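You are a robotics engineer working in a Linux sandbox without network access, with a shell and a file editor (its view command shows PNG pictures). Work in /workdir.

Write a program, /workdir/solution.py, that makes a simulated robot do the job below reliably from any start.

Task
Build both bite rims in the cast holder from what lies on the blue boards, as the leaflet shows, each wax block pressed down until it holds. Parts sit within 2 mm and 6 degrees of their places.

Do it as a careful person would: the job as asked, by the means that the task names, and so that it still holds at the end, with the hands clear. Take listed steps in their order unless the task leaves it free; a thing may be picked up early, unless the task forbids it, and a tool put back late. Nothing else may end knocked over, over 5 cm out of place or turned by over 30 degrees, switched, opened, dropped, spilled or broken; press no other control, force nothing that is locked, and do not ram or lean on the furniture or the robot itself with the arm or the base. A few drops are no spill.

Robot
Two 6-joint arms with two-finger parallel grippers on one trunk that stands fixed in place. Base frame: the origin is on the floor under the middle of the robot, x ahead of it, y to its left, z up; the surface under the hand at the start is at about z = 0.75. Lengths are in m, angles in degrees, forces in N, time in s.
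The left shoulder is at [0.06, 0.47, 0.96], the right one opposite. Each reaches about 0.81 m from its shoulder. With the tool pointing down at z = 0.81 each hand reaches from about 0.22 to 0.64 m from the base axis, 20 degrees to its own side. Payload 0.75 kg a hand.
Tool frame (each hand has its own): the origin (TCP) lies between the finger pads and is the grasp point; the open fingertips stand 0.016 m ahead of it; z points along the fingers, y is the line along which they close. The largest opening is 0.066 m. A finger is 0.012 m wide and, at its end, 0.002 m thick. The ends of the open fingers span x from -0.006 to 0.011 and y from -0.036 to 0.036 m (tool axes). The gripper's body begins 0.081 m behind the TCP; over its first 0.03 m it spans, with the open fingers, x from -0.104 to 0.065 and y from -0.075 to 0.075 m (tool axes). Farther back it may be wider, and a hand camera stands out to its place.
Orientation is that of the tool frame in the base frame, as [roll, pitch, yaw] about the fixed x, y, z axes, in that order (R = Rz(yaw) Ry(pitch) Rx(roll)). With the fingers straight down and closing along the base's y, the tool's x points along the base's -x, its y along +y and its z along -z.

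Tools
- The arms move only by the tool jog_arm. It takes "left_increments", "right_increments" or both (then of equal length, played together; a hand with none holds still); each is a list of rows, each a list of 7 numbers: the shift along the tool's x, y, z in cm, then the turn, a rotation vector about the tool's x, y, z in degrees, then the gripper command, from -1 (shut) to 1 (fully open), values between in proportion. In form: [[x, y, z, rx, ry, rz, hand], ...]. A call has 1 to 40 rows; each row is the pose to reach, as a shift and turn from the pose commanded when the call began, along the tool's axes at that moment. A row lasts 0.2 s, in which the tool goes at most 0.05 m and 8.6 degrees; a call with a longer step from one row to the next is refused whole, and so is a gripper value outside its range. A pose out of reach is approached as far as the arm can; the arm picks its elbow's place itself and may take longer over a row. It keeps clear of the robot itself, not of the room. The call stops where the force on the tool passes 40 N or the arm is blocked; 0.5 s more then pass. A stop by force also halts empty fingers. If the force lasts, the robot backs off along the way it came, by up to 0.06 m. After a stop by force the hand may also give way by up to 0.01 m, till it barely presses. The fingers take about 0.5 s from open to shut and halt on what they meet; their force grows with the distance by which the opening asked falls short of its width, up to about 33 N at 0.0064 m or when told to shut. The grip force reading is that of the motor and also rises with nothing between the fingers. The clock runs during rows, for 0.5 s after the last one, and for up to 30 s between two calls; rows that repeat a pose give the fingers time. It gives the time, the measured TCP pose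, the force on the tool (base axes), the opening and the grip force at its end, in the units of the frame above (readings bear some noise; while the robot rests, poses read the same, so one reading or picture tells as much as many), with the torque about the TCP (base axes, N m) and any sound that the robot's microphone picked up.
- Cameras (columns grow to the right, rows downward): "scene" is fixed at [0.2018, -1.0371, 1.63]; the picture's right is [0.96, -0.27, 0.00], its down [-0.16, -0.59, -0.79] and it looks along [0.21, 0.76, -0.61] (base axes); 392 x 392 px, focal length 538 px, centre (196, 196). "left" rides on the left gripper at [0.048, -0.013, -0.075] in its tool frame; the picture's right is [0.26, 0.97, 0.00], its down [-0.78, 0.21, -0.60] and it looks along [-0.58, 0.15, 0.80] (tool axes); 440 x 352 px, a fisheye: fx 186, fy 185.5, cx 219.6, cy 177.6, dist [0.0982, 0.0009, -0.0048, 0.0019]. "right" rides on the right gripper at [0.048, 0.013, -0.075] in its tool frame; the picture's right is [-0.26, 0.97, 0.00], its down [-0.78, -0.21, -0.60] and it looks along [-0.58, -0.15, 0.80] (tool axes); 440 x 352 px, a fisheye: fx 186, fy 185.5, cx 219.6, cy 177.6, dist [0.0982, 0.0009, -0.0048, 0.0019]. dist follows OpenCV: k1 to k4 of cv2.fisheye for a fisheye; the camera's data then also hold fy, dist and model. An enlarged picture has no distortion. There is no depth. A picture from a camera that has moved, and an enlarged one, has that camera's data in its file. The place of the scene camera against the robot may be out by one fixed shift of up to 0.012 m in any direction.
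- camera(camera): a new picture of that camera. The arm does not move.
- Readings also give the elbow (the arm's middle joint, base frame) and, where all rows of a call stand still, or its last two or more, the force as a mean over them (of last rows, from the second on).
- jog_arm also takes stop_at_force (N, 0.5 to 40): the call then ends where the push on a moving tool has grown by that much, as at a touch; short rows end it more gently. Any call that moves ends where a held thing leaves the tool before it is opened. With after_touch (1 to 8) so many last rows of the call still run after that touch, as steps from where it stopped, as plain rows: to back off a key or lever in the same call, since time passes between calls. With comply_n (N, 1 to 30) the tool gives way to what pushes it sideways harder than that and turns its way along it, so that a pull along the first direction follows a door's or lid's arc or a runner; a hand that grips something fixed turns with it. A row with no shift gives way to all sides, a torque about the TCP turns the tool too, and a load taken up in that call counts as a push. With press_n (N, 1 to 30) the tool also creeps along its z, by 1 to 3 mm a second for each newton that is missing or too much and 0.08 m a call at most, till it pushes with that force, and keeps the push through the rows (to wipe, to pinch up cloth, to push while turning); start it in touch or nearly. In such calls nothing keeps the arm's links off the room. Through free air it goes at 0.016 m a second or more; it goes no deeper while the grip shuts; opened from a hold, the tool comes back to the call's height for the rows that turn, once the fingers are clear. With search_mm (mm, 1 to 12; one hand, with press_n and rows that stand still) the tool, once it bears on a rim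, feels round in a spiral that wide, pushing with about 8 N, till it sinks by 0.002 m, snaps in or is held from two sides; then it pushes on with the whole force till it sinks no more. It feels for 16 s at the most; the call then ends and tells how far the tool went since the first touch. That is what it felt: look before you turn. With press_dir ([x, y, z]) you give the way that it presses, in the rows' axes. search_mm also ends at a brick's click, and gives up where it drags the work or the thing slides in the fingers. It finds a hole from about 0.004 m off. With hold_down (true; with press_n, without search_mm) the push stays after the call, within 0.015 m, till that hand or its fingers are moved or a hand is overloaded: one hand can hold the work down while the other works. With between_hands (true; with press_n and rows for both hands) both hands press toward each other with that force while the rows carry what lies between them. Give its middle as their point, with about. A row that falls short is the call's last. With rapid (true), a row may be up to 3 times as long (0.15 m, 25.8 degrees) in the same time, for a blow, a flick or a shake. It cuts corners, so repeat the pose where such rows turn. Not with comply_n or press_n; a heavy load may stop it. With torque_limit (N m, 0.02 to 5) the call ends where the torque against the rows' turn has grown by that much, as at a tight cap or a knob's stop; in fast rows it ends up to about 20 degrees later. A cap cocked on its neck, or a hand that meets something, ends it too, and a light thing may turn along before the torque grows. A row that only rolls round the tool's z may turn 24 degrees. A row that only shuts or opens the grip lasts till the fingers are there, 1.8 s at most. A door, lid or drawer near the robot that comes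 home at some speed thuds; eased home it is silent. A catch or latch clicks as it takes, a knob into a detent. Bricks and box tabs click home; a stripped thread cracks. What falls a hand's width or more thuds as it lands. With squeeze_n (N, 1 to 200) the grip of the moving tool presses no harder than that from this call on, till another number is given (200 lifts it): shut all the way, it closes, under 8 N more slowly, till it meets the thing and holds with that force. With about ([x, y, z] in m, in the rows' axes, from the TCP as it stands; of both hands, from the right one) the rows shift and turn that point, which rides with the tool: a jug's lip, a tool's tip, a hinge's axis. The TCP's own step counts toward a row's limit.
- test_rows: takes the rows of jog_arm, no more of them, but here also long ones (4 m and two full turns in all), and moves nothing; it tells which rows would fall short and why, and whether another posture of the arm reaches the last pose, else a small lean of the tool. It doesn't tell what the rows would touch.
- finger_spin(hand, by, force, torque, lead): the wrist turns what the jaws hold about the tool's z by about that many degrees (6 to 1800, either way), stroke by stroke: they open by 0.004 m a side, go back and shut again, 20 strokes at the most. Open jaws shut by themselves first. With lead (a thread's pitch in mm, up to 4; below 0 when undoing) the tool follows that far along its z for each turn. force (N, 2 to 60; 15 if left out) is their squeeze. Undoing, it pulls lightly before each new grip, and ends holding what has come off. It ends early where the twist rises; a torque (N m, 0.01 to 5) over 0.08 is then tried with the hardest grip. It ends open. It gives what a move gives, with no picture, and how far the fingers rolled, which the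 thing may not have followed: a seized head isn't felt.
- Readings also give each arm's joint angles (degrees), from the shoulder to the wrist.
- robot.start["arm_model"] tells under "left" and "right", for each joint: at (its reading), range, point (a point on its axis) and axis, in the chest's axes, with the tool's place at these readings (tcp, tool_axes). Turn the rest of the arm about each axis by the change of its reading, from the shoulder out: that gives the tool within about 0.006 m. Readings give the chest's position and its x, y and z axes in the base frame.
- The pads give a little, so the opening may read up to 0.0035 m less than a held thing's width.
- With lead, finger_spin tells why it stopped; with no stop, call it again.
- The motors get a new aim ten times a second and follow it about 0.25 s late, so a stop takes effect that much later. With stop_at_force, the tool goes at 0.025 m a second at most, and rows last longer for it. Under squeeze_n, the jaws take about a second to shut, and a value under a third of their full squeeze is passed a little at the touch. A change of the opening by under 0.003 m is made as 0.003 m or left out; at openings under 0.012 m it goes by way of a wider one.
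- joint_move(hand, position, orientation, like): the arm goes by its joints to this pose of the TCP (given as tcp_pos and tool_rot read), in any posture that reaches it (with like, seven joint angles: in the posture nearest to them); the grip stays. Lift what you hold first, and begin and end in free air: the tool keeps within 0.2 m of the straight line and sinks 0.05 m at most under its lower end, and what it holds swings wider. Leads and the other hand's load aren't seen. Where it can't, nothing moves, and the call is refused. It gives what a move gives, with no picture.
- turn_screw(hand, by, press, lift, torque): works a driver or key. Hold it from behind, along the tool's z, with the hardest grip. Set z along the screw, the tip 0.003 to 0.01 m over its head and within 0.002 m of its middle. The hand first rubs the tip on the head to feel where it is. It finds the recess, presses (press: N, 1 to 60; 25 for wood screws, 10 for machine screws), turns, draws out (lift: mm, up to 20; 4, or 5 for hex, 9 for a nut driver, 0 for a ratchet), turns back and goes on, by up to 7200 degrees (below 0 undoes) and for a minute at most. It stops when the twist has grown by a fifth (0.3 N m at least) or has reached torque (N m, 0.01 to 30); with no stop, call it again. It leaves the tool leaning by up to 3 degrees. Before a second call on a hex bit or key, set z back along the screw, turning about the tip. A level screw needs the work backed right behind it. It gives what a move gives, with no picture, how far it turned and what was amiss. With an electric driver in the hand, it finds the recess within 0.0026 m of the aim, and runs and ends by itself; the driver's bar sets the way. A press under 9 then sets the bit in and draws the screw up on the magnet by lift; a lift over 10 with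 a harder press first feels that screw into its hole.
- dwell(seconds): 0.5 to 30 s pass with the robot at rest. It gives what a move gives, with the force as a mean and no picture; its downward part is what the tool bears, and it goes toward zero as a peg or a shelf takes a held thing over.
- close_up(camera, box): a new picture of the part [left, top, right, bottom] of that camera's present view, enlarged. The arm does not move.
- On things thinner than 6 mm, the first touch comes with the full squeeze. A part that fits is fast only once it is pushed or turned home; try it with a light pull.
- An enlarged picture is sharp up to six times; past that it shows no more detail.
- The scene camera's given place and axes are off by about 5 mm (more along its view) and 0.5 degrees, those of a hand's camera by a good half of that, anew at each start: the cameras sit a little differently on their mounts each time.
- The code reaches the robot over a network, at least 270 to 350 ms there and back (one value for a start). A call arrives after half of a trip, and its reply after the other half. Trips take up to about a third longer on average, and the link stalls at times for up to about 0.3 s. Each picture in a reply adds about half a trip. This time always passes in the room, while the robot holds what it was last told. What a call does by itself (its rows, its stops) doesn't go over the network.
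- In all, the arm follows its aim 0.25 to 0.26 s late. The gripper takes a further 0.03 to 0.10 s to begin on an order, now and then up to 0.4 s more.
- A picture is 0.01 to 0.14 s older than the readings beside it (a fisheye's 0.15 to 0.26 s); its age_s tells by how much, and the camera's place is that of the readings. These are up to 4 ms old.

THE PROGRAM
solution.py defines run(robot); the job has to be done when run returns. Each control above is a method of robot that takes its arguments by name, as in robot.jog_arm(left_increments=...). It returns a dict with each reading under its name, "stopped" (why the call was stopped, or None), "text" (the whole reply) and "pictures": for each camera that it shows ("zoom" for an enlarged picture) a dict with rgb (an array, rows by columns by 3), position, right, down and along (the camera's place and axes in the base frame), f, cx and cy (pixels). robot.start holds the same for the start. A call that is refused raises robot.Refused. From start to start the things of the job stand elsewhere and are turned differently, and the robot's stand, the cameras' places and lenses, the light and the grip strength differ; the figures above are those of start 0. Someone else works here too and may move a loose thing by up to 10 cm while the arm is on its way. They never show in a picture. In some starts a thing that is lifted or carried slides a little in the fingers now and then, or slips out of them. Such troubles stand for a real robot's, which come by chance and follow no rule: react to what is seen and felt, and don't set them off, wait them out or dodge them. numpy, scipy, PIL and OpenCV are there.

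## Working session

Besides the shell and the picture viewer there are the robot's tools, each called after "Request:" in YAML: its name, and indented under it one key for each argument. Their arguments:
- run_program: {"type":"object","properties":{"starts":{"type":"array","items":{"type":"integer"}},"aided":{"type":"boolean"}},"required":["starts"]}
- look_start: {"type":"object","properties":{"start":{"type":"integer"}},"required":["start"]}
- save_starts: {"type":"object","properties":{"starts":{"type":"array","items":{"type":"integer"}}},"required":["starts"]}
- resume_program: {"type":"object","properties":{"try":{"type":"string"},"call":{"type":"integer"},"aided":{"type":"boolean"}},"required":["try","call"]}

Start 0 reads:
clock: 0.0
left_tcp_pos: [0.3321, 0.1201, 1.0328]
left_tool_rot: [179.3, -0.5, 179.8]
left_contact_force: [-0.3, -0.4, 0.2]
left_moment: [-0.02, 0.01, -0.01]
left_grip_width: 0.066
left_gripper_force: 0.0
left_joint angles: [52.1, 17.3, 0.0, 71.9, 0.0, 91.7, 51.9]
left_elbow: [0.15, 0.3551, 1.2292]
right_tcp_pos: [0.4301, -0.2923, 0.9939]
right_tool_rot: [-179.6, -0.7, -179.8]
right_contact_force: [0.1, -0.1, 0.0]
right_moment: [-0.03, 0.01, 0.02]
right_grip_width: 0.066
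right_gripper_force: 0.0
right_joint angles: [25.7, 11.4, 0.0, 88.0, -0.1, 81.5, 25.5]
right_elbow: [0.1661, -0.4189, 1.2419]
chest position: [0.0, -0.0, 0.96]
chest axes: [[1.0, -0.0002, 0.0], [0.0002, 1.0, 0.0], [0.0, 0.0, 1.0]]
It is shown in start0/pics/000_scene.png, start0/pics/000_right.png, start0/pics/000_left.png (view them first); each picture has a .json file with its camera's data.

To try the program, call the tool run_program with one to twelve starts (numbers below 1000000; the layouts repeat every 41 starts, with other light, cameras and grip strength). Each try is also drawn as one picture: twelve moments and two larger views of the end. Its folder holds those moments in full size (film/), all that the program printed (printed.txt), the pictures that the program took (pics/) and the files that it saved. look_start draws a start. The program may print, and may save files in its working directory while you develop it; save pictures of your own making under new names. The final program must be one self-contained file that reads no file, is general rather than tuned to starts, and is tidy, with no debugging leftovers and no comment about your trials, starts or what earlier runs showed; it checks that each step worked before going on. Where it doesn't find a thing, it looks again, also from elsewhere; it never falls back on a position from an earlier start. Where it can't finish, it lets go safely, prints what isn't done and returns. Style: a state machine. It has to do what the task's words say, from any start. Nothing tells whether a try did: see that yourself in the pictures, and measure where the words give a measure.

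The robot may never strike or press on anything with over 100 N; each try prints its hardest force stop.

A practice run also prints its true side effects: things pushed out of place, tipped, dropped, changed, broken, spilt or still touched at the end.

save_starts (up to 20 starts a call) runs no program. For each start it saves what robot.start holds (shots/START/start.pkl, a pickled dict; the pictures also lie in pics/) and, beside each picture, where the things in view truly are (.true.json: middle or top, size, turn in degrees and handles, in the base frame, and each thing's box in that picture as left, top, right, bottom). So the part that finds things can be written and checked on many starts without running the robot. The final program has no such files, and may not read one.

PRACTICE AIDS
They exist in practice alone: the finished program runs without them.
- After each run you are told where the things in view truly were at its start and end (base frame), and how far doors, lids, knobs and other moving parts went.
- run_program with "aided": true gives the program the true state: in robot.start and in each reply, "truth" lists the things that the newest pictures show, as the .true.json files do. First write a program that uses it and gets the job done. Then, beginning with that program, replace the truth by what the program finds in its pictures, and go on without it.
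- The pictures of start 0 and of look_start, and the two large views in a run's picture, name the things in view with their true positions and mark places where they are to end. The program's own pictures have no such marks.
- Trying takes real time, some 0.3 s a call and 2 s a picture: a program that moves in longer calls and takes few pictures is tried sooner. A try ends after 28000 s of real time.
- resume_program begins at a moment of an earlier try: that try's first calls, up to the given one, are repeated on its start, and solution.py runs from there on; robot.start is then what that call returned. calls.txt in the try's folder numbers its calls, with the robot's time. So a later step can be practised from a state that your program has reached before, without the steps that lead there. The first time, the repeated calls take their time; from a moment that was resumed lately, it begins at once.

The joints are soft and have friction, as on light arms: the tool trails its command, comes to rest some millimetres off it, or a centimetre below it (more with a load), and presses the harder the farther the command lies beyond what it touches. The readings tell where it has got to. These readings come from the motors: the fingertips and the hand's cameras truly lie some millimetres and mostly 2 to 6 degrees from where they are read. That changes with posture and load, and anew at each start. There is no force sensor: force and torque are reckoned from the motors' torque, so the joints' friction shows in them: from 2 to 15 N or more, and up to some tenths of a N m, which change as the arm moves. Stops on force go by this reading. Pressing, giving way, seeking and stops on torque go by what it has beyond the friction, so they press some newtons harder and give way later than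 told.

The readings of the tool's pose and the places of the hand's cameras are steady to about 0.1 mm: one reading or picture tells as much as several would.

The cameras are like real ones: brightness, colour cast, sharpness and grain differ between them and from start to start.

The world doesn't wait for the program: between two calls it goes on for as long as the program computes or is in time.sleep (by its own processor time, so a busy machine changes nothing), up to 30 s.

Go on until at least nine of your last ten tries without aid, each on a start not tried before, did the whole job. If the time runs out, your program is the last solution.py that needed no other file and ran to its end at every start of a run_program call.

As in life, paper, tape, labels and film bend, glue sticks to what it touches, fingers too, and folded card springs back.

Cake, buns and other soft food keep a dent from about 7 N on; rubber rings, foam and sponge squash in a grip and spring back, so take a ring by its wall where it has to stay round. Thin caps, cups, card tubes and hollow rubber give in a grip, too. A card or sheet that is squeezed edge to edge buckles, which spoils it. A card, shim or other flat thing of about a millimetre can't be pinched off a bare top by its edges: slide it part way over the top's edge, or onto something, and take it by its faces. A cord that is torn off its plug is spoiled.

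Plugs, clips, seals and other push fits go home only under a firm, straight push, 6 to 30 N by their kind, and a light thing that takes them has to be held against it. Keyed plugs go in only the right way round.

```bash
cd /workdir; ls -laR . | head -50; cat start0/pics/*.json; nproc; free -g; python3 -V
```

```text
.:
total 16
drwxr-xr-x  4 agent agent 4096 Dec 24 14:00 .
drwxr-xr-x 22 root  root  4096 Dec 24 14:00 ..
drwxr-xr-x  2 agent agent 4096 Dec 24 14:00 pics
drwxr-xr-x  3 agent agent 4096 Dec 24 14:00 start0

./pics:
total 8
drwxr-xr-x 2 agent agent 4096 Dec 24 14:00 .
drwxr-xr-x 4 agent agent 4096 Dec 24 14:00 ..

./start0:
total 12
drwxr-xr-x 3 agent agent 4096 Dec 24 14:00 .
drwxr-xr-x 4 agent agent 4096 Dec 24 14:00 ..
drwxr-xr-x 2 agent agent 4096 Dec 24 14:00 pics

./start0/pics:
total 764
drwxr-xr-x 2 agent agent   4096 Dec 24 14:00 .
drwxr-xr-x 3 agent agent   4096 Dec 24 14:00 ..
-rw-r--r-- 1 agent agent    272 Jan  1  1970 000_left.json
-rw-r--r-- 1 agent agent 230830 Jan  1  1970 000_left.png
-rw-r--r-- 1 agent agent    276 Jan  1  1970 000_right.json
-rw-r--r-- 1 agent agent 247572 Jan  1  1970 000_right.png
-rw-r--r-- 1 agent agent    197 Jan  1  1970 000_scene.json
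-rw-r--r-- 1 agent agent 277899 Jan  1  1970 000_scene.png
{"position": [0.2849, 0.1062, 1.1079], "right": [-0.2516, 0.9677, 0.0138], "down": [0.7812, 0.1947, 0.5932], "along": [0.5713, 0.16, -0.8049], "f": 186.0, "cx": 219.6, "cy": 177.6, "fy": 185.5, "dist": [0.0982, 0.0009, -0.0048, 0.0019], "model": "fisheye", "age_s": 0.223}{"position": [0.3825, -0.2783, 1.0691], "right": [0.2539, 0.9672, -0.0109], "down": [0.7834, -0.199, 0.5888], "along": [0.5673, -0.1581, -0.8082], "f": 186.0, "cx": 219.6, "cy": 177.6, "fy": 185.5, "dist": [0.0982, 0.0009, -0.0048, 0.0019], "model": "fisheye", "age_s": 0.211}{"position": [0.2018, -1.0371, 1.63], "right": [0.9629, -0.2698, 0.0], "down": [-0.1646, -0.5875, -0.7923], "along": [0.2138, 0.7629, -0.6101], "f": 538.5, "cx": 196.0, "cy": 196.0, "age_s": 0.043}2
               total        used        free      shared  buff/cache   available
Mem:               3           0           3           0           0           3
Swap:              0           0           0
Python 3.13.15
```

View /workdir/start0/pics/000_scene.png

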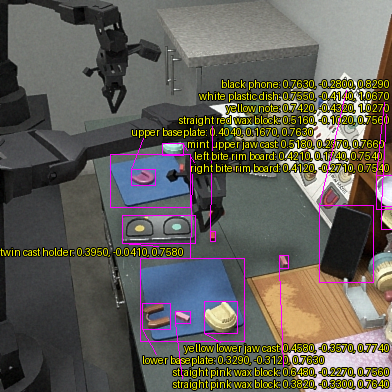

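View /workdir/start0/pics/000_right.png

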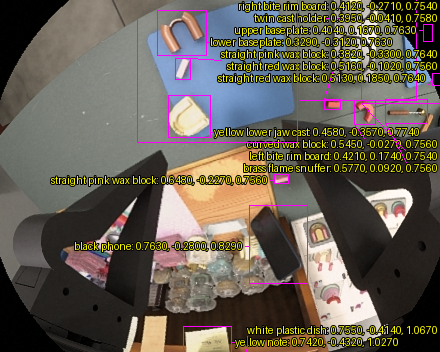

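View /workdir/start0/pics/000_left.png

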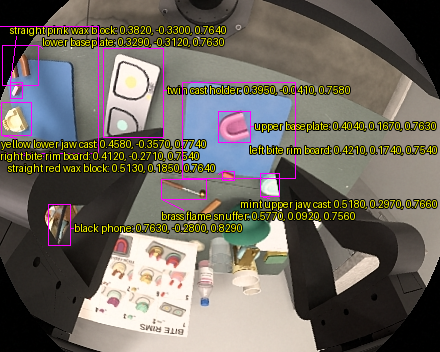

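Request:
save_starts:
  starts: [0,1,2,3,4,5,6,7,8,9,10,11,12,13,14,15,16,17,18,19]

```text
shots/0: start.pkl, pics/000_scene.true.json, pics/000_right.true.json, pics/000_left.true.json
shots/1: start.pkl, pics/000_scene.true.json, pics/000_right.true.json, pics/000_left.true.json
shots/2: start.pkl, pics/000_scene.true.json, pics/000_right.true.json, pics/000_left.true.json
shots/3: start.pkl, pics/000_scene.true.json, pics/000_right.true.json, pics/000_left.true.json
shots/4: start.pkl, pics/000_scene.true.json, pics/000_right.true.json, pics/000_left.true.json
shots/5: start.pkl, pics/000_scene.true.json, pics/000_right.true.json, pics/000_left.true.json
shots/6: start.pkl, pics/000_scene.true.json, pics/000_right.true.json, pics/000_left.true.json
shots/7: start.pkl, pics/000_scene.true.json, pics/000_right.true.json, pics/000_left.true.json
shots/8: start.pkl, pics/000_scene.true.json, pics/000_right.true.json, pics/000_left.true.json
shots/9: start.pkl, pics/000_scene.true.json, pics/000_right.true.json, pics/000_left.true.json
shots/10: start.pkl, pics/000_scene.true.json, pics/000_right.true.json, pics/000_left.true.json
shots/11: start.pkl, pics/000_scene.true.json, pics/000_right.true.json, pics/000_left.true.json
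shots/12: start.pkl, pics/000_scene.true.json, pics/000_right.true.json, pics/000_left.true.json
shots/13: start.pkl, pics/000_scene.true.json, pics/000_right.true.json, pics/000_left.true.json
shots/14: start.pkl, pics/000_scene.true.json, pics/000_right.true.json, pics/000_left.true.json
shots/15: start.pkl, pics/000_scene.true.json, pics/000_right.true.json, pics/000_left.true.json
shots/16: start.pkl, pics/000_scene.true.json, pics/000_right.true.json, pics/000_left.true.json
shots/17: start.pkl, pics/000_scene.true.json, pics/000_right.true.json, pics/000_left.true.json
shots/18: start.pkl, pics/000_scene.true.json, pics/000_right.true.json, pics/000_left.true.json
shots/19: start.pkl, pics/000_scene.true.json, pics/000_right.true.json, pics/000_left.true.json
```

Request:
look_start:
  start: 1

```text
clock: 0.0
left_tcp_pos: [0.302, 0.1827, 1.0732]
left_tool_rot: [179.4, -0.7, 179.8]
left_contact_force: [0.7, -0.1, 0.6]
left_moment: [0.01, 0.02, -0.03]
left_grip_width: 0.066
left_gripper_force: 0.0
left_joint angles: [49.8, 3.8, 0.0, 82.9, 0.2, 94.2, 49.6]
left_elbow: [0.1109, 0.4101, 1.2551]
right_tcp_pos: [0.3447, -0.0702, 0.9607]
right_tool_rot: [-179.2, -0.4, -179.8]
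right_contact_force: [-0.3, -0.1, 0.3]
right_moment: [-0.05, -0.01, 0.04]
right_grip_width: 0.066
right_gripper_force: 0.1
right_joint angles: [54.6, 28.6, 0.0, 68.0, -0.1, 84.4, 54.3]
right_elbow: [0.1739, -0.31, 1.195]
chest position: [0.0001, 0.0, 0.9601]
chest axes: [[1.0, 0.0, 0.0], [0.0, 1.0, 0.0], [0.0, 0.0, 1.0]]
pictures: runs/002_start1/pics/000_scene.png, runs/002_start1/pics/000_right.png, runs/002_start1/pics/000_left.png
```

```bash
cd /workdir; ls -R shots/0; for f in shots/0/pics/*.true.json; do echo $f; cat $f; echo; done; python3 -c "
import pickle
d=pickle.load(open('shots/0/start.pkl','rb'))
for k,v in d.items():
    if k=='pictures':
        for c,p in v.items(): print(c,{a:(b if a!='rgb' else b.shape) for a,b in p.items()})
    else: print(k,':',v)
"; pip list 2>/dev/null
```

```text
shots/0:
pics
start.pkl

shots/0/pics:
000_left.json
000_left.png
000_left.true.json
000_right.json
000_right.png
000_right.true.json
000_scene.json
000_scene.png
000_scene.true.json
shots/0/pics/000_left.true.json
{"time_s": 0.0, "things": [{"name": "twin cast holder", "centre": [0.395, -0.041, 0.758], "size": [0.176, 0.086, 0.016], "yaw": 169.0, "tilt": 0, "foot_top_z": [0.75, 0.766], "box": [103, 48, 163, 137]}, {"name": "mint upper jaw cast", "centre": [0.518, 0.297, 0.766], "size": [0.058, 0.057, 0.023], "yaw": 4.0, "tilt": 8, "foot_top_z": [0.75, 0.783], "box": [260, 173, 279, 196]}, {"name": "upper baseplate", "centre": [0.404, 0.167, 0.763], "size": [0.056, 0.055, 0.01], "yaw": 33.0, "tilt": 0, "foot_top_z": [0.758, 0.768], "box": [218, 111, 250, 142]}, {"name": "yellow lower jaw cast", "centre": [0.458, -0.357, 0.774], "size": [0.058, 0.057, 0.032], "yaw": 17.0, "tilt": 0, "foot_top_z": [0.758, 0.79], "box": [1, 102, 31, 135]}, {"name": "lower baseplate", "centre":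 [0.329, -0.312, 0.763], "size": [0.056, 0.045, 0.01], "yaw": -84.0, "tilt": 0, "foot_top_z": [0.758, 0.768], "box": [2, 45, 38, 85]}, {"name": "curved wax block", "centre": [0.545, -0.027, 0.756], "size": [0.049, 0.026, 0.012], "yaw": -147.0, "tilt": 0, "foot_top_z": [0.75, 0.762]}, {"name": "straight red wax block", "centre": [0.513, 0.185, 0.764], "size": [0.01, 0.024, 0.012], "yaw": -16.0, "tilt": 0, "foot_top_z": [0.758, 0.77], "box": [222, 171, 234, 180]}, {"name": "straight red wax block", "centre": [0.516, -0.102, 0.756], "size": [0.01, 0.024, 0.012], "yaw": -15.0, "tilt": 0, "foot_top_z": [0.75, 0.762]}, {"name": "straight pink wax block", "centre": [0.648, -0.227, 0.756], "size": [0.01, 0.029, 0.012], "yaw": -6.0, "tilt": 0, "foot_top_z": [0.75, 0.762]}, {"name": "straight pink wax block", "centre": [0.382, -0.33, 0.764], "size": [0.01, 0.029, 0.012], "yaw": 44.0, "tilt": 0, "foot_top_z": [0.758, 0.77], "box": [10, 82, 22, 98]}, {"name": "right bite rim board", "centre": [0.412, -0.271, 0.754], "size": [0.2, 0.19, 0.008], "yaw": -93.0, "tilt": 0, "foot_top_z": [0.75, 0.758], "box": [-11, 26, 98, 153]}, {"name": "left bite rim board", "centre": [0.421, 0.174, 0.754], "size": [0.2, 0.19, 0.008], "yaw": -86.0, "tilt": 0, "foot_top_z": [0.75, 0.758], "box": [182, 82, 295, 178]}, {"name": "yellow note", "centre": [0.742, -0.432, 1.027], "size": [0.084, 0.058, 0.005], "yaw": -90.0, "tilt": 90, "foot_top_z": [0.998, 1.057]}, {"name": "white plastic dish", "centre": [0.755, -0.414, 1.067], "size": [0.094, 0.092, 0.016], "yaw": -90.0, "tilt": 0, "foot_top_z": [1.059, 1.075]}, {"name": "brass flame snuffer", "centre": [0.577, 0.092, 0.756], "size": [0.114, 0.017, 0.018], "yaw": -100.0, "tilt": 5, "foot_top_z": [0.742, 0.769], "box": [161, 179, 206, 199]}, {"name": "black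 phone", "centre": [0.763, -0.28, 0.829], "size": [0.076, 0.164, 0.01], "yaw": -46.0, "tilt": 71, "foot_top_z": [0.75, 0.908], "box": [48, 204, 70, 245]}]}
shots/0/pics/000_right.true.json
{"time_s": 0.0, "things": [{"name": "twin cast holder", "centre": [0.395, -0.041, 0.758], "size": [0.176, 0.086, 0.016], "yaw": 169.0, "tilt": 0, "foot_top_z": [0.75, 0.766], "box": [299, -43, 416, 100]}, {"name": "mint upper jaw cast", "centre": [0.518, 0.297, 0.766], "size": [0.058, 0.057, 0.023], "yaw": 4.0, "tilt": 8, "foot_top_z": [0.75, 0.783]}, {"name": "upper baseplate", "centre": [0.404, 0.167, 0.763], "size": [0.056, 0.055, 0.01], "yaw": 33.0, "tilt": 0, "foot_top_z": [0.758, 0.768], "box": [423, 24, 432, 41]}, {"name": "yellow lower jaw cast", "centre": [0.458, -0.357, 0.774], "size": [0.058, 0.057, 0.032], "yaw": 17.0, "tilt": 0, "foot_top_z": [0.758, 0.79], "box": [168, 95, 210, 137]}, {"name": "lower baseplate", "centre": [0.329, -0.312, 0.763], "size": [0.056, 0.045, 0.01], "yaw": -84.0, "tilt": 0, "foot_top_z": [0.758, 0.768], "box": [157, 10, 206, 55]}, {"name": "curved wax block", "centre": [0.545, -0.027, 0.756], "size": [0.049, 0.026, 0.012], "yaw": -147.0, "tilt": 0, "foot_top_z": [0.75, 0.762], "box": [354, 100, 375, 124]}, {"name": "straight red wax block", "centre": [0.513, 0.185, 0.764], "size": [0.01, 0.024, 0.012], "yaw": -16.0, "tilt": 0, "foot_top_z": [0.758, 0.77], "box": [432, 73, 446, 85]}, {"name": "straight red wax block", "centre": [0.516, -0.102, 0.756], "size": [0.01, 0.024, 0.012], "yaw": -15.0, "tilt": 0, "foot_top_z": [0.75, 0.762], "box": [324, 99, 340, 109]}, {"name": "straight pink wax block", "centre": [0.648, -0.227, 0.756], "size": [0.01, 0.029, 0.012], "yaw": -6.0, "tilt": 0, "foot_top_z": [0.75, 0.762], "box": [274, 174, 288, 183]}, {"name":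 "straight pink wax block", "centre": [0.382, -0.33, 0.764], "size": [0.01, 0.029, 0.012], "yaw": 44.0, "tilt": 0, "foot_top_z": [0.758, 0.77], "box": [175, 58, 190, 79]}, {"name": "right bite rim board", "centre": [0.412, -0.271, 0.754], "size": [0.2, 0.19, 0.008], "yaw": -93.0, "tilt": 0, "foot_top_z": [0.75, 0.758], "box": [137, -1, 297, 142]}, {"name": "left bite rim board", "centre": [0.421, 0.174, 0.754], "size": [0.2, 0.19, 0.008], "yaw": -86.0, "tilt": 0, "foot_top_z": [0.75, 0.758], "box": [361, -33, 449, 103]}, {"name": "yellow note", "centre": [0.742, -0.432, 1.027], "size": [0.084, 0.058, 0.005], "yaw": -90.0, "tilt": 90, "foot_top_z": [0.998, 1.057], "box": [183, 326, 231, 362]}, {"name": "white plastic dish", "centre": [0.755, -0.414, 1.067], "size": [0.094, 0.092, 0.016], "yaw": -90.0, "tilt": 0, "foot_top_z": [1.059, 1.075], "box": [192, 362, 246, 364]}, {"name": "brass flame snuffer", "centre": [0.577, 0.092, 0.756], "size": [0.114, 0.017, 0.018], "yaw": -100.0, "tilt": 5, "foot_top_z": [0.742, 0.769], "box": [385, 99, 427, 123]}, {"name": "black phone", "centre": [0.763, -0.28, 0.829], "size": [0.076, 0.164, 0.01], "yaw": -46.0, "tilt": 71, "foot_top_z": [0.75, 0.908], "box": [249, 205, 307, 283]}]}
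shots/0/pics/000_scene.true.json
{"time_s": 0.0, "things": [{"name": "twin cast holder", "centre": [0.395, -0.041, 0.758], "size": [0.176, 0.086, 0.016], "yaw": 169.0, "tilt": 0, "foot_top_z": [0.75, 0.766], "box": [122, 215, 195, 243]}, {"name": "mint upper jaw cast", "centre": [0.518, 0.297, 0.766], "size": [0.058, 0.057, 0.023], "yaw": 4.0, "tilt": 8, "foot_top_z": [0.75, 0.783], "box": [162, 143, 183, 155]}, {"name": "upper baseplate", "centre": [0.404, 0.167, 0.763], "size": [0.056, 0.055, 0.01], "yaw": 33.0, "tilt": 0, "foot_top_z": [0.758, 0.768], "box": [131, 169, 155, 185]}, {"name": "yellow lower jaw cast", "centre": [0.458, -0.357, 0.774], "size": [0.058, 0.057, 0.032], "yaw": 17.0, "tilt": 0, "foot_top_z": [0.758, 0.79], "box": [204, 301, 237, 333]}, {"name": "lower baseplate", "centre": [0.329, -0.312, 0.763], "size": [0.056, 0.045, 0.01], "yaw": -84.0, "tilt": 0, "foot_top_z": [0.758, 0.768], "box": [142, 303, 170, 329]}, {"name": "curved wax block", "centre": [0.545, -0.027, 0.756], "size": [0.049, 0.026, 0.012], "yaw": -147.0, "tilt": 0, "foot_top_z": [0.75, 0.762]}, {"name": "straight red wax block", "centre": [0.513, 0.185, 0.764], "size": [0.01, 0.024, 0.012], "yaw": -16.0, "tilt": 0, "foot_top_z": [0.758, 0.77]}, {"name": "straight red wax block", "centre": [0.516, -0.102, 0.756], "size": [0.01, 0.024, 0.012], "yaw": -15.0, "tilt": 0, "foot_top_z": [0.75, 0.762], "box": [210, 231, 215, 241]}, {"name": "straight pink wax block", "centre": [0.648, -0.227, 0.756], "size": [0.01, 0.029, 0.012], "yaw": -6.0, "tilt": 0, "foot_top_z": [0.75, 0.762], "box": [279, 255, 288, 268]}, {"name": "straight pink wax block", "centre": [0.382, -0.33, 0.764], "size": [0.01, 0.029, 0.012], "yaw": 44.0, "tilt": 0, "foot_top_z": [0.758, 0.77], "box": [175, 311, 190, 323]},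 {"name": "right bite rim board", "centre": [0.412, -0.271, 0.754], "size": [0.2, 0.19, 0.008], "yaw": -93.0, "tilt": 0, "foot_top_z": [0.75, 0.758], "box": [140, 258, 244, 341]}, {"name": "left bite rim board", "centre": [0.421, 0.174, 0.754], "size": [0.2, 0.19, 0.008], "yaw": -86.0, "tilt": 0, "foot_top_z": [0.75, 0.758], "box": [110, 154, 190, 207]}, {"name": "yellow note", "centre": [0.742, -0.432, 1.027], "size": [0.084, 0.058, 0.005], "yaw": -90.0, "tilt": 90, "foot_top_z": [0.998, 1.057], "box": [381, 206, 392, 229]}, {"name": "white plastic dish", "centre": [0.755, -0.414, 1.067], "size": [0.094, 0.092, 0.016], "yaw": -90.0, "tilt": 0, "foot_top_z": [1.059, 1.075], "box": [376, 175, 392, 209]}, {"name": "brass flame snuffer", "centre": [0.577, 0.092, 0.756], "size": [0.114, 0.017, 0.018], "yaw": -100.0, "tilt": 5, "foot_top_z": [0.742, 0.769]}, {"name": "black phone", "centre": [0.763, -0.28, 0.829], "size": [0.076, 0.164, 0.01], "yaw": -46.0, "tilt": 71, "foot_top_z": [0.75, 0.908], "box": [319, 205, 373, 282]}]}
stopped : None
text : clock: 0.0
left_tcp_pos: [0.3321, 0.1201, 1.0328]
left_tool_rot: [179.3, -0.5, 179.8]
left_contact_force: [-0.3, -0.4, 0.2]
left_moment: [-0.02, 0.01, -0.01]
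left_grip_width: 0.066
left_gripper_force: 0.0
left_joint angles: [52.1, 17.3, 0.0, 71.9, 0.0, 91.7, 51.9]
left_elbow: [0.15, 0.3551, 1.2292]
right_tcp_pos: [0.4301, -0.2923, 0.9939]
right_tool_rot: [-179.6, -0.7, -179.8]
right_contact_force: [0.1, -0.1, 0.0]
right_moment: [-0.03, 0.01, 0.02]
right_grip_width: 0.066
right_gripper_force: 0.0
right_joint angles: [25.7, 11.4, 0.0, 88.0, -0.1, 81.5, 25.5]
right_elbow: [0.1661, -0.4189, 1.2419]
chest position: [0.0, -0.0, 0.96]
chest axes: [[1.0, -0.0002, 0.0], [0.0002, 1.0, 0.0], [0.0, 0.0, 1.0]]
clock : 0.0
left_tcp_pos : [0.3321, 0.1201, 1.0328]
left_tool_rot : [179.3, -0.5, 179.8]
left_contact_force : [-0.3, -0.4, 0.2]
left_moment : [-0.02, 0.01, -0.01]
left_grip_width : 0.066
left_gripper_force : 0.0
left_joint angles : [52.1, 17.3, 0.0, 71.9, 0.0, 91.7, 51.9]
left_elbow : [0.15, 0.3551, 1.2292]
right_tcp_pos : [0.4301, -0.2923, 0.9939]
right_tool_rot : [-179.6, -0.7, -179.8]
right_contact_force : [0.1, -0.1, 0.0]
right_moment : [-0.03, 0.01, 0.02]
right_grip_width : 0.066
right_gripper_force : 0.0
right_joint angles : [25.7, 11.4, 0.0, 88.0, -0.1, 81.5, 25.5]
right_elbow : [0.1661, -0.4189, 1.2419]
chest position : [0.0, -0.0, 0.96]
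chest axes : [[1.0, -0.0002, 0.0], [0.0002, 1.0, 0.0], [0.0, 0.0, 1.0]]
scene {'position': array([ 0.2018, -1.0371,  1.63  ]), 'right': array([ 0.9629, -0.2698,  0.    ]), 'down': array([-0.1646, -0.5875, -0.7923]), 'along': array([ 0.2138,  0.7629, -0.6101]), 'f': 538.5, 'cx': 196.0, 'cy': 196.0, 'age_s': 0.043, 'rgb': (392, 392, 3)}
right {'position': array([ 0.3825, -0.2783,  1.0691]), 'right': array([ 0.2539,  0.9672, -0.0109]), 'down': array([ 0.7834, -0.199 ,  0.5888]), 'along': array([ 0.5673, -0.1581, -0.8082]), 'f': 186.0, 'cx': 219.6, 'cy': 177.6, 'fy': 185.5, 'dist': array([ 0.0982,  0.0009, -0.0048,  0.0019]), 'model': 'fisheye', 'age_s': 0.211, 'rgb': (352, 440, 3)}
left {'position': array([0.2849, 0.1062, 1.1079]), 'right': array([-0.2516,  0.9677,  0.0138]), 'down': array([0.7812, 0.1947, 0.5932]), 'along': array([ 0.5713,  0.16  , -0.8049]), 'f': 186.0, 'cx': 219.6, 'cy': 177.6, 'fy': 185.5, 'dist': array([ 0.0982,  0.0009, -0.0048,  0.0019]), 'model': 'fisheye', 'age_s': 0.223, 'rgb': (352, 440, 3)}
arm_model : {'left': {'at': [52.13, 17.32, 0.0, 71.92, 0.0, 91.66, 51.89], 'range': [[-175.0, 175.0], [-104.0, 70.0], [0.0, 0.0], [2.0, 178.0], [-175.0, 175.0], [-105.0, 126.0], [-175.0, 175.0]], 'point': [[0.06, 0.47, -0.048], [0.06, 0.47, 0.0], [0.06, 0.47, 0.0], [0.1497, 0.3546, 0.2687], [0.2725, 0.1967, 0.2713], [0.3339, 0.1178, 0.2726], [0.3329, 0.1191, 0.1679]], 'axis': [[0.0, 0.0, -1.0], [0.7894, 0.6139, 0.0], [0.0, 0.0, 0.0], [0.7894, 0.6139, 0.0], [-0.6139, 0.7893, -0.0133], [0.7894, 0.6139, 0.0001], [0.0095, -0.0124, 0.9999]], 'slides': [False, False, False, False, False, False, False], 'tcp': [0.3321, 0.1203, 0.0729], 'tool_axes': [[-1.0, 0.0034, 0.0088], [0.0035, 0.9999, 0.0124], [-0.0087, 0.0124, -0.9999]]}, 'right': {'at': [25.68, 11.37, 0.0, 87.99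, -0.06, 81.54, 25.46], 'range': [[-175.0, 175.0], [-104.0, 70.0], [0.0, 0.0], [2.0, 178.0], [-175.0, 175.0], [-105.0, 126.0], [-175.0, 175.0]], 'point': [[0.06, -0.47, -0.0481], [0.06, -0.47, 0.0], [0.06, -0.47, 0.0], [0.1659, -0.4191, 0.2824], [0.3438, -0.3336, 0.2498], [0.4327, -0.2908, 0.2335], [0.4313, -0.2916, 0.1288]], 'axis': [[0.0, 0.0, 1.0], [-0.4333, 0.9012, 0.0], [0.0, 0.0, 0.0], [-0.4333, 0.9012, 0.0], [0.8892, 0.4275, -0.1627], [-0.4335, 0.9012, -0.001], [-0.0138, -0.0077, -0.9999]], 'slides': [False, False, False, False, False, False, False], 'tcp': [0.43, -0.2923, 0.0338], 'tool_axes': [[-0.9999, -0.0031, 0.013], [-0.0032, 1.0, -0.0077], [-0.013, -0.0077, -0.9999]]}}
```

View /workdir/runs/002_start1/pics/000_scene.png

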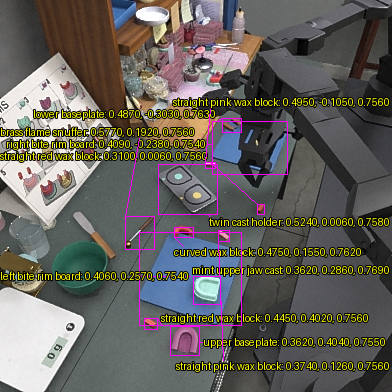

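```bash
cd /workdir; mkdir -p dev view; cat > dev/mont.py <<'E'
import sys,pickle,numpy as np,cv2
from PIL import Image
def load(s): return pickle.load(open(f'/workdir/shots/{s}/start.pkl','rb'))
if __name__=='__main__':
    cam=sys.argv[1]; ss=[int(a) for a in sys.argv[3:]]
    ims=[load(s)['pictures'][cam]['rgb'].copy() for s in ss]
    for s,i in zip(ss,ims): cv2.putText(i,str(s),(5,20),0,0.7,(255,255,0),2)
    n=4
    while len(ims)%n: ims.append(ims[0]*0)
    Image.fromarray(np.vstack([np.hstack(ims[i:i+n]) for i in range(0,len(ims),n)])).save(sys.argv[2])
E
python3 dev/mont.py scene view/m1.png 0 1 2 3 4 5 6 7 8 9 10 11; python3 dev/mont.py left view/m2.png 0 1 2 3 4 5 6 7 8 9 10 11
python3 - <<'E'
import json,glob
for s in range(20):
    T={}
    print('== ',s)
    seen=set()
    for c in ['scene','left','right']:
        d=json.load(open(f'shots/{s}/pics/000_{c}.true.json'))
        for t in d['things']:
            k=(t['name'],tuple(t['centre']))
            if k in seen: continue
            seen.add(k)
            if s<6: print('  ',t['name'],t['centre'],t['size'],t['yaw'],t['tilt'],t['foot_top_z'], {a:b for a,b in t.items() if a not in ('name','centre','size','yaw','tilt','foot_top_z','box')})
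E
```

```text
==  0
   twin cast holder [0.395, -0.041, 0.758] [0.176, 0.086, 0.016] 169.0 0 [0.75, 0.766] {}
   mint upper jaw cast [0.518, 0.297, 0.766] [0.058, 0.057, 0.023] 4.0 8 [0.75, 0.783] {}
   upper baseplate [0.404, 0.167, 0.763] [0.056, 0.055, 0.01] 33.0 0 [0.758, 0.768] {}
   yellow lower jaw cast [0.458, -0.357, 0.774] [0.058, 0.057, 0.032] 17.0 0 [0.758, 0.79] {}
   lower baseplate [0.329, -0.312, 0.763] [0.056, 0.045, 0.01] -84.0 0 [0.758, 0.768] {}
   curved wax block [0.545, -0.027, 0.756] [0.049, 0.026, 0.012] -147.0 0 [0.75, 0.762] {}
   straight red wax block [0.513, 0.185, 0.764] [0.01, 0.024, 0.012] -16.0 0 [0.758, 0.77] {}
   straight red wax block [0.516, -0.102, 0.756] [0.01, 0.024, 0.012] -15.0 0 [0.75, 0.762] {}
   straight pink wax block [0.648, -0.227, 0.756] [0.01, 0.029, 0.012] -6.0 0 [0.75, 0.762] {}
   straight pink wax block [0.382, -0.33, 0.764] [0.01, 0.029, 0.012] 44.0 0 [0.758, 0.77] {}
   right bite rim board [0.412, -0.271, 0.754] [0.2, 0.19, 0.008] -93.0 0 [0.75, 0.758] {}
   left bite rim board [0.421, 0.174, 0.754] [0.2, 0.19, 0.008] -86.0 0 [0.75, 0.758] {}
   yellow note [0.742, -0.432, 1.027] [0.084, 0.058, 0.005] -90.0 90 [0.998, 1.057] {}
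   white plastic dish [0.755, -0.414, 1.067] [0.094, 0.092, 0.016] -90.0 0 [1.059, 1.075] {}
   brass flame snuffer [0.577, 0.092, 0.756] [0.114, 0.017, 0.018] -100.0 5 [0.742, 0.769] {}
   black phone [0.763, -0.28, 0.829] [0.076, 0.164, 0.01] -46.0 71 [0.75, 0.908] {}
==  1
   twin cast holder [0.524, 0.006, 0.758] [0.176, 0.086, 0.016] 148.0 0 [0.75, 0.766] {}
   mint upper jaw cast [0.362, 0.286, 0.769] [0.058, 0.057, 0.023] 99.0 0 [0.758, 0.781] {}
   upper baseplate [0.362, 0.404, 0.755] [0.056, 0.055, 0.01] 12.0 0 [0.75, 0.76] {}
   yellow lower jaw cast [0.369, -0.26, 0.774] [0.058, 0.057, 0.032] 21.0 0 [0.758, 0.79] {}
   lower baseplate [0.487, -0.303, 0.763] [0.056, 0.045, 0.01] -118.0 0 [0.758, 0.768] {}
   curved wax block [0.475, 0.155, 0.762] [0.049, 0.026, 0.012] 41.0 21 [0.746, 0.777] {}
   straight red wax block [0.445, 0.402, 0.756] [0.01, 0.024, 0.012] 80.0 0 [0.75, 0.762] {}
   straight red wax block [0.31, 0.006, 0.756] [0.01, 0.024, 0.012] 178.0 0 [0.75, 0.762] {}
   straight pink wax block [0.495, -0.105, 0.756] [0.01, 0.029, 0.012] -80.0 0 [0.75, 0.762] {}
   straight pink wax block [0.374, 0.126, 0.756] [0.01, 0.029, 0.012] 68.0 0 [0.75, 0.762] {}
   right bite rim board [0.409, -0.238, 0.754] [0.2, 0.19, 0.008] -91.0 0 [0.75, 0.758] {}
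   left bite rim board [0.406, 0.257, 0.754] [0.2, 0.19, 0.008] -88.0 0 [0.75, 0.758] {}
   brass flame snuffer [0.577, 0.192, 0.756] [0.114, 0.017, 0.018] -100.0 5 [0.742, 0.769] {}
==  2
   twin cast holder [0.406, 0.12, 0.758] [0.176, 0.086, 0.016] -63.0 0 [0.75, 0.766] {}
   mint upper jaw cast [0.298, 0.507, 0.765] [0.058, 0.057, 0.023] 153.0 8 [0.749, 0.782] {}
   upper baseplate [0.382, 0.377, 0.763] [0.056, 0.055, 0.01] 89.0 0 [0.758, 0.768] {}
   yellow lower jaw cast [0.279, 0.186, 0.766] [0.058, 0.057, 0.032] -89.0 0 [0.75, 0.782] {}
   lower baseplate [0.348, -0.083, 0.763] [0.056, 0.045, 0.01] -31.0 0 [0.758, 0.768] {}
   curved wax block [0.282, 0.302, 0.764] [0.049, 0.026, 0.012] -25.0 0 [0.758, 0.77] {}
   straight red wax block [0.419, 0.445, 0.764] [0.01, 0.024, 0.012] -69.0 0 [0.758, 0.77] {}
   straight red wax block [0.482, 0.363, 0.756] [0.01, 0.024, 0.012] -157.0 0 [0.75, 0.762] {}
   straight pink wax block [0.38, -0.234, 0.755] [0.01, 0.029, 0.012] 93.0 90 [0.75, 0.76] {}
   straight pink wax block [0.474, -0.171, 0.764] [0.01, 0.029, 0.012] 58.0 0 [0.758, 0.77] {}
   right bite rim board [0.434, -0.124, 0.754] [0.2, 0.19, 0.008] -93.0 0 [0.75, 0.758] {}
   brass flame snuffer [0.527, 0.292, 0.756] [0.114, 0.017, 0.018] -100.0 5 [0.742, 0.769] {}
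   left bite rim board [0.348, 0.375, 0.754] [0.2, 0.19, 0.008] -91.0 0 [0.75, 0.758] {}
   plaster mixing spatula [0.633, 0.341, 0.755] [0.186, 0.022, 0.011] -28.0 0 [0.75, 0.761] {}
   green mixing bowl [0.58, 0.46, 0.788] [0.12, 0.117, 0.076] -90.0 0 [0.75, 0.826] {}Traceback (most recent call last):
  File "<stdin>", line 12, in <module>
KeyError: 'size'
```

View /workdir/view/m1.png

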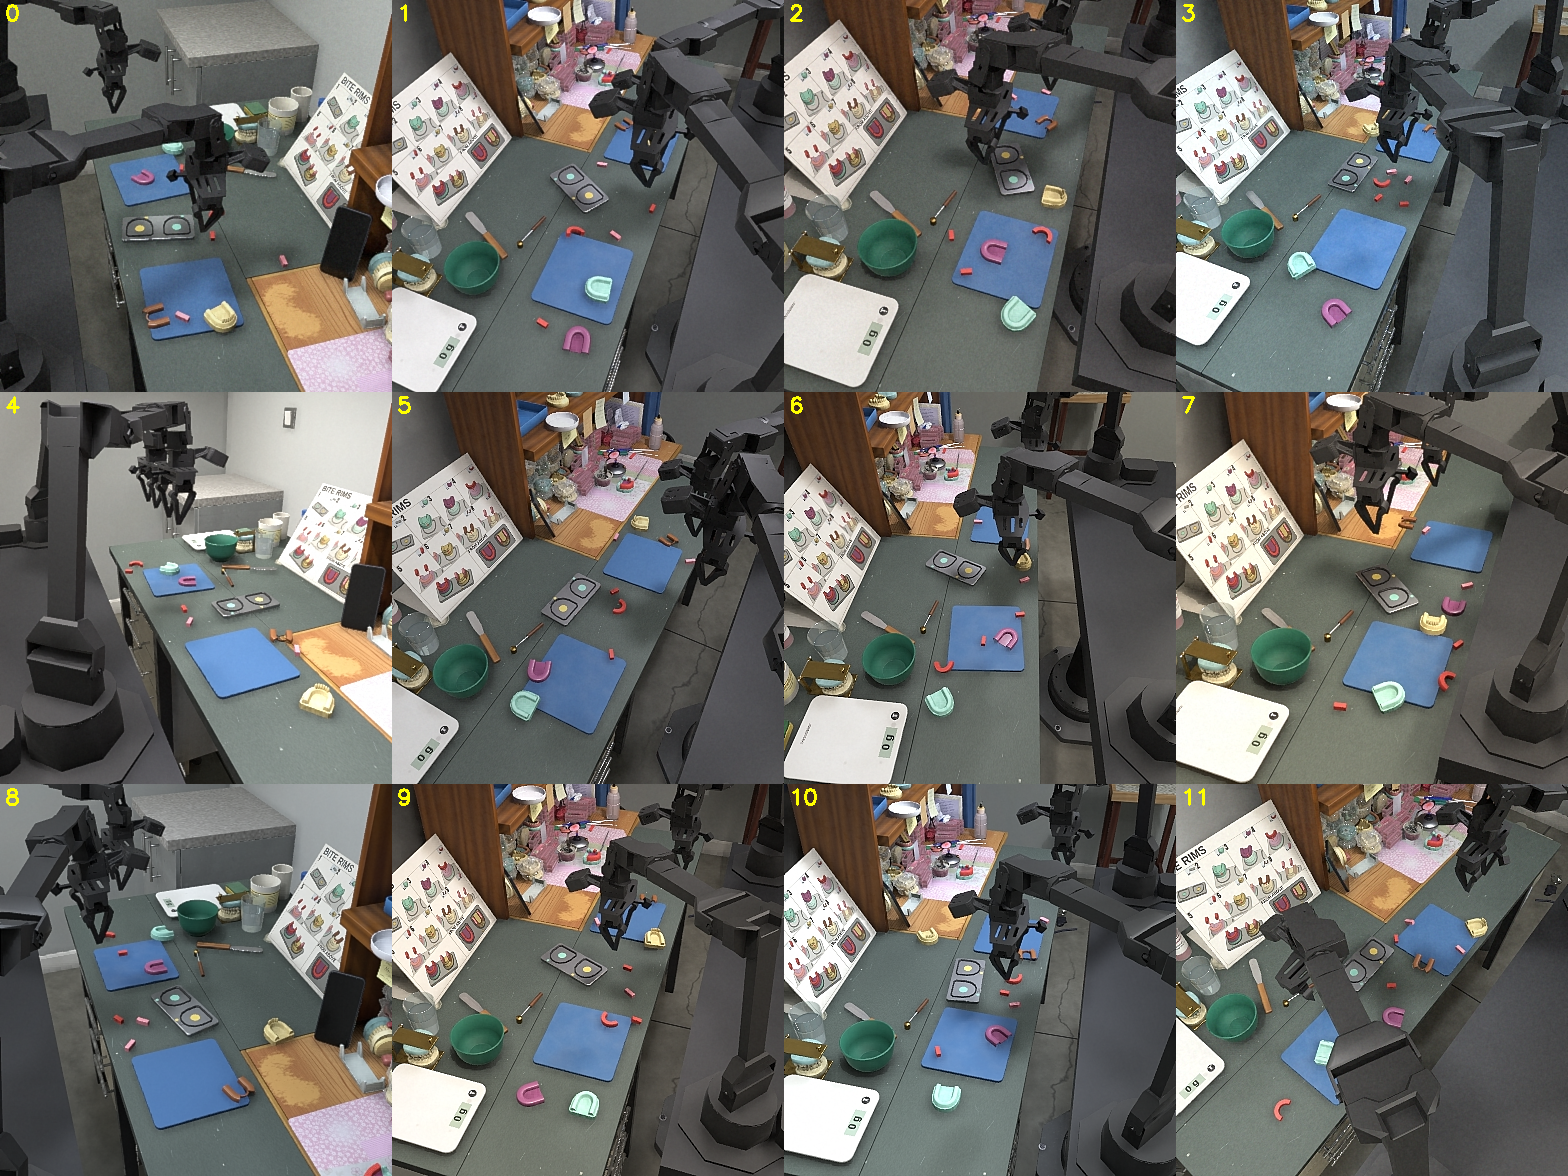

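View /workdir/view/m2.png

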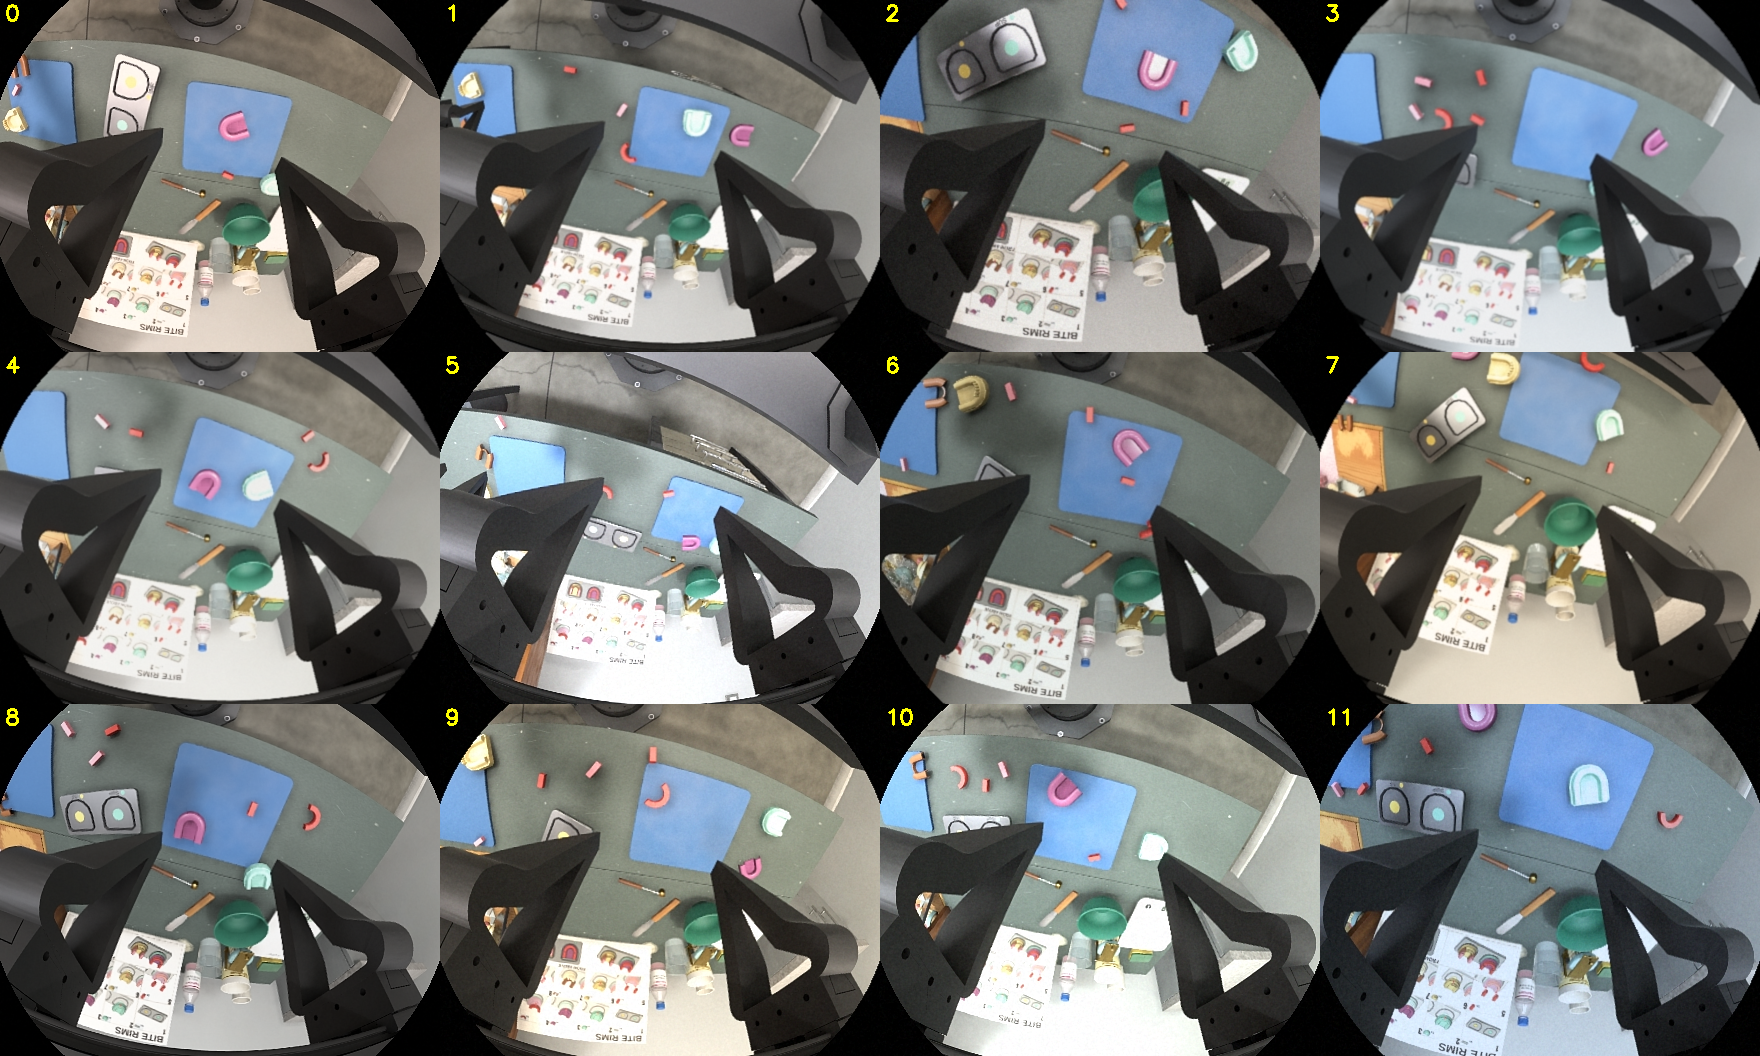

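```bash
cd /workdir; cat > solution.py <<'E'
import numpy as np
def run(robot):
    r=robot.close_up(camera="scene",box=[0,20,130,230]); print(r['text']); 
    z=r['pictures']['zoom']; print({k:(v if k!='rgb' else v.shape) for k,v in z.items()})
    r=robot.close_up(camera="left",box=[70,220,220,345]); print(r['text'])
    z=r['pictures']['zoom']; print({k:(v if k!='rgb' else v.shape) for k,v in z.items()})
    r=robot.close_up(camera="left",box=[50,0,170,110])
    r=robot.close_up(camera="left",box=[240,30,320,110])
    r=robot.close_up(camera="left",box=[320,10,400,90])
    r=robot.close_up(camera="scene",box=[200,130,300,230])
    r=robot.camera(camera="left"); print(r['text'], r.keys())
E
```

```text
(no output)
```

Request:
run_program:
  starts: [2]
  aided: true

```text
start 2: the program ran to its end; ended at 4 s after 7 calls; force stops 0; side effects: none; picture: runs/003_start2/film.png
truly, at the start (base frame, m): twin cast holder middle [0.406, 0.12, 0.758], turned -63.0 degrees; mint upper jaw cast middle [0.298, 0.507, 0.765], turned 153.0 degrees; upper baseplate middle [0.382, 0.377, 0.763], turned 89.0 degrees; yellow lower jaw cast middle [0.279, 0.186, 0.766], turned -89.0 degrees; lower baseplate middle [0.348, -0.083, 0.763], turned -31.0 degrees; curved wax block middle [0.282, 0.302, 0.764], turned -25.0 degrees; straight red wax block middle [0.419, 0.445, 0.764], turned -69.0 degrees; straight red wax block middle [0.482, 0.363, 0.756], turned -157.0 degrees; straight pink wax block middle [0.38, -0.234, 0.755], turned 93.0 degrees; straight pink wax block middle [0.474, -0.171, 0.764], turned 58.0 degrees; right bite rim board middle [0.434, -0.124, 0.754], turned -93.0 degrees; brass flame snuffer middle [0.527, 0.292, 0.756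], turned -100.0 degrees; left bite rim board middle [0.348, 0.375, 0.754], turned -91.0 degrees; plaster mixing spatula middle [0.633, 0.341, 0.755], turned -28.0 degrees; green mixing bowl middle [0.58, 0.46, 0.788], turned -90.0 degrees; kitchen scale tare button middle [0.544, 0.575, 0.769], slid to -0.0 (shut 0.0, open 0.002)
truly, at the end (base frame, m): twin cast holder middle [0.406, 0.12, 0.758], turned -63.0 degrees; mint upper jaw cast middle [0.298, 0.507, 0.765], turned 153.0 degrees; upper baseplate middle [0.382, 0.377, 0.763], turned 89.0 degrees; yellow lower jaw cast middle [0.279, 0.186, 0.766], turned -89.0 degrees; lower baseplate middle [0.348, -0.083, 0.763], turned -31.0 degrees; curved wax block middle [0.282, 0.302, 0.764], turned -25.0 degrees; straight red wax block middle [0.419, 0.445, 0.764], turned -69.0 degrees; straight red wax block middle [0.482, 0.363, 0.756], turned -157.0 degrees; straight pink wax block middle [0.38, -0.234, 0.755], turned 93.0 degrees; straight pink wax block middle [0.474, -0.171, 0.764], turned 58.0 degrees; right bite rim board middle [0.434, -0.124, 0.754], turned -93.0 degrees; brass flame snuffer middle [0.527, 0.292, 0.756], turned -100.0 degrees; left bite rim board middle [0.348, 0.375, 0.754], turned -91.0 degrees; plaster mixing spatula middle [0.633, 0.341, 0.755], turned -28.0 degrees; green mixing bowl middle [0.58, 0.46, 0.788], turned -90.0 degrees; kitchen scale tare button middle [0.544, 0.575, 0.769], slid to -0.0 (shut 0.0, open 0.002)
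truly, parts that move: kitchen scale tare button slides from 0 (shut) to 2 (open) mm: -0 at the start, -0 to -0 on the way, -0 at the end
1.87 times; it has an f, cx and cy of its own
{'position': array([0.261 , 0.8199, 1.4952]), 'right': array([-0.956 , -0.2935,  0.    ]), 'down': array([-0.2252,  0.7336, -0.6411]), 'along': array([ 0.1882, -0.6129, -0.7674]), 'f': 734.8, 'cx': 365.9, 'cy': 328.5, 'age_s': 0.1, 'rgb': (392, 392, 3)}
1.87 times; it has an f, cx and cy of its own
{'position': array([0.3684, 0.2817, 1.0592]), 'right': array([-0.2528,  0.9674,  0.0136]), 'down': array([0.7834, 0.1964, 0.5896]), 'along': array([ 0.5677,  0.1597, -0.8076]), 'f': 347.6, 'cx': 438.9, 'cy': -66.7, 'age_s': 0.162, 'rgb': (440, 440, 3)}
taken dict_keys(['stopped', 'text', 'taken', 'truth', 'pictures'])
```

```bash
cd /workdir; ls -R runs/003_start2; cat runs/003_start2/calls.txt; cat runs/003_start2/pics/*zoom*.json; cat shots/2/pics/000_scene.json
```

```text
runs/003_start2:
calls.txt
film
film.png
pics
printed.txt
solution.py

runs/003_start2/film:
00_0s.png
01_0s.png
02_0s.png
03_0s.png
04_0s.png
05_0s.png
06_4s.png
07_4s.png
08_4s.png
09_4s.png
10_4s.png
11_4s.png

runs/003_start2/pics:
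000_left.json
000_left.png
000_right.json
000_right.png
000_scene.json
000_scene.png
001_zoom.json
001_zoom.png
002_zoom.json
002_zoom.png
003_zoom.json
003_zoom.png
004_zoom.json
004_zoom.png
005_zoom.json
005_zoom.png
006_zoom.json
006_zoom.png
007_left.json
007_left.png
1 0.2 s close_up
2 0.7 s close_up
3 1.2 s close_up
4 1.7 s close_up
5 2.2 s close_up
6 2.7 s close_up
7 3.2 s camera
{"position": [0.261, 0.8199, 1.4952], "right": [-0.956, -0.2935, 0.0], "down": [-0.2252, 0.7336, -0.6411], "along": [0.1882, -0.6129, -0.7674], "f": 734.8, "cx": 365.9, "cy": 328.5, "age_s": 0.1}{"position": [0.3684, 0.2817, 1.0592], "right": [-0.2528, 0.9674, 0.0136], "down": [0.7834, 0.1964, 0.5896], "along": [0.5677, 0.1597, -0.8076], "f": 347.6, "cx": 438.9, "cy": -66.7, "age_s": 0.162}{"position": [0.3684, 0.2817, 1.0592], "right": [-0.2528, 0.9674, 0.0137], "down": [0.7834, 0.1963, 0.5896], "along": [0.5677, 0.1597, -0.8076], "f": 236.0, "cx": 505.9, "cy": 505.9, "age_s": 0.173}{"position": [0.3684, 0.2817, 1.0592], "right": [-0.2527, 0.9674, 0.0137], "down": [0.7834, 0.1963, 0.5896], "along": [0.5677, 0.1598, -0.8076], "f": 677.3, "cx": -54.4, "cy": 695.3, "age_s": 0.184}{"position": [0.3684, 0.2817, 1.0592], "right": [-0.2527, 0.9674, 0.0138], "down": [0.7835, 0.1962, 0.5896], "along": [0.5677, 0.1598, -0.8076], "f": 274.0, "cx": -147.8, "cy": 587.4, "age_s": 0.185}{"position": [0.261, 0.8199, 1.4952], "right": [-0.956, -0.2935, 0.0], "down": [-0.2252, 0.7336, -0.6411], "along": [0.1882, -0.6129, -0.7674], "f": 1543.1, "cx": -15.7, "cy": 258.7, "age_s": 0.046}{"position": [0.261, 0.8199, 1.4952], "right": [-0.956, -0.2935, 0.0], "down": [-0.2252, 0.7336, -0.6411], "along": [0.1882, -0.6129, -0.7674], "f": 393.6, "cx": 196.0, "cy": 196.0, "age_s": 0.053}
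```

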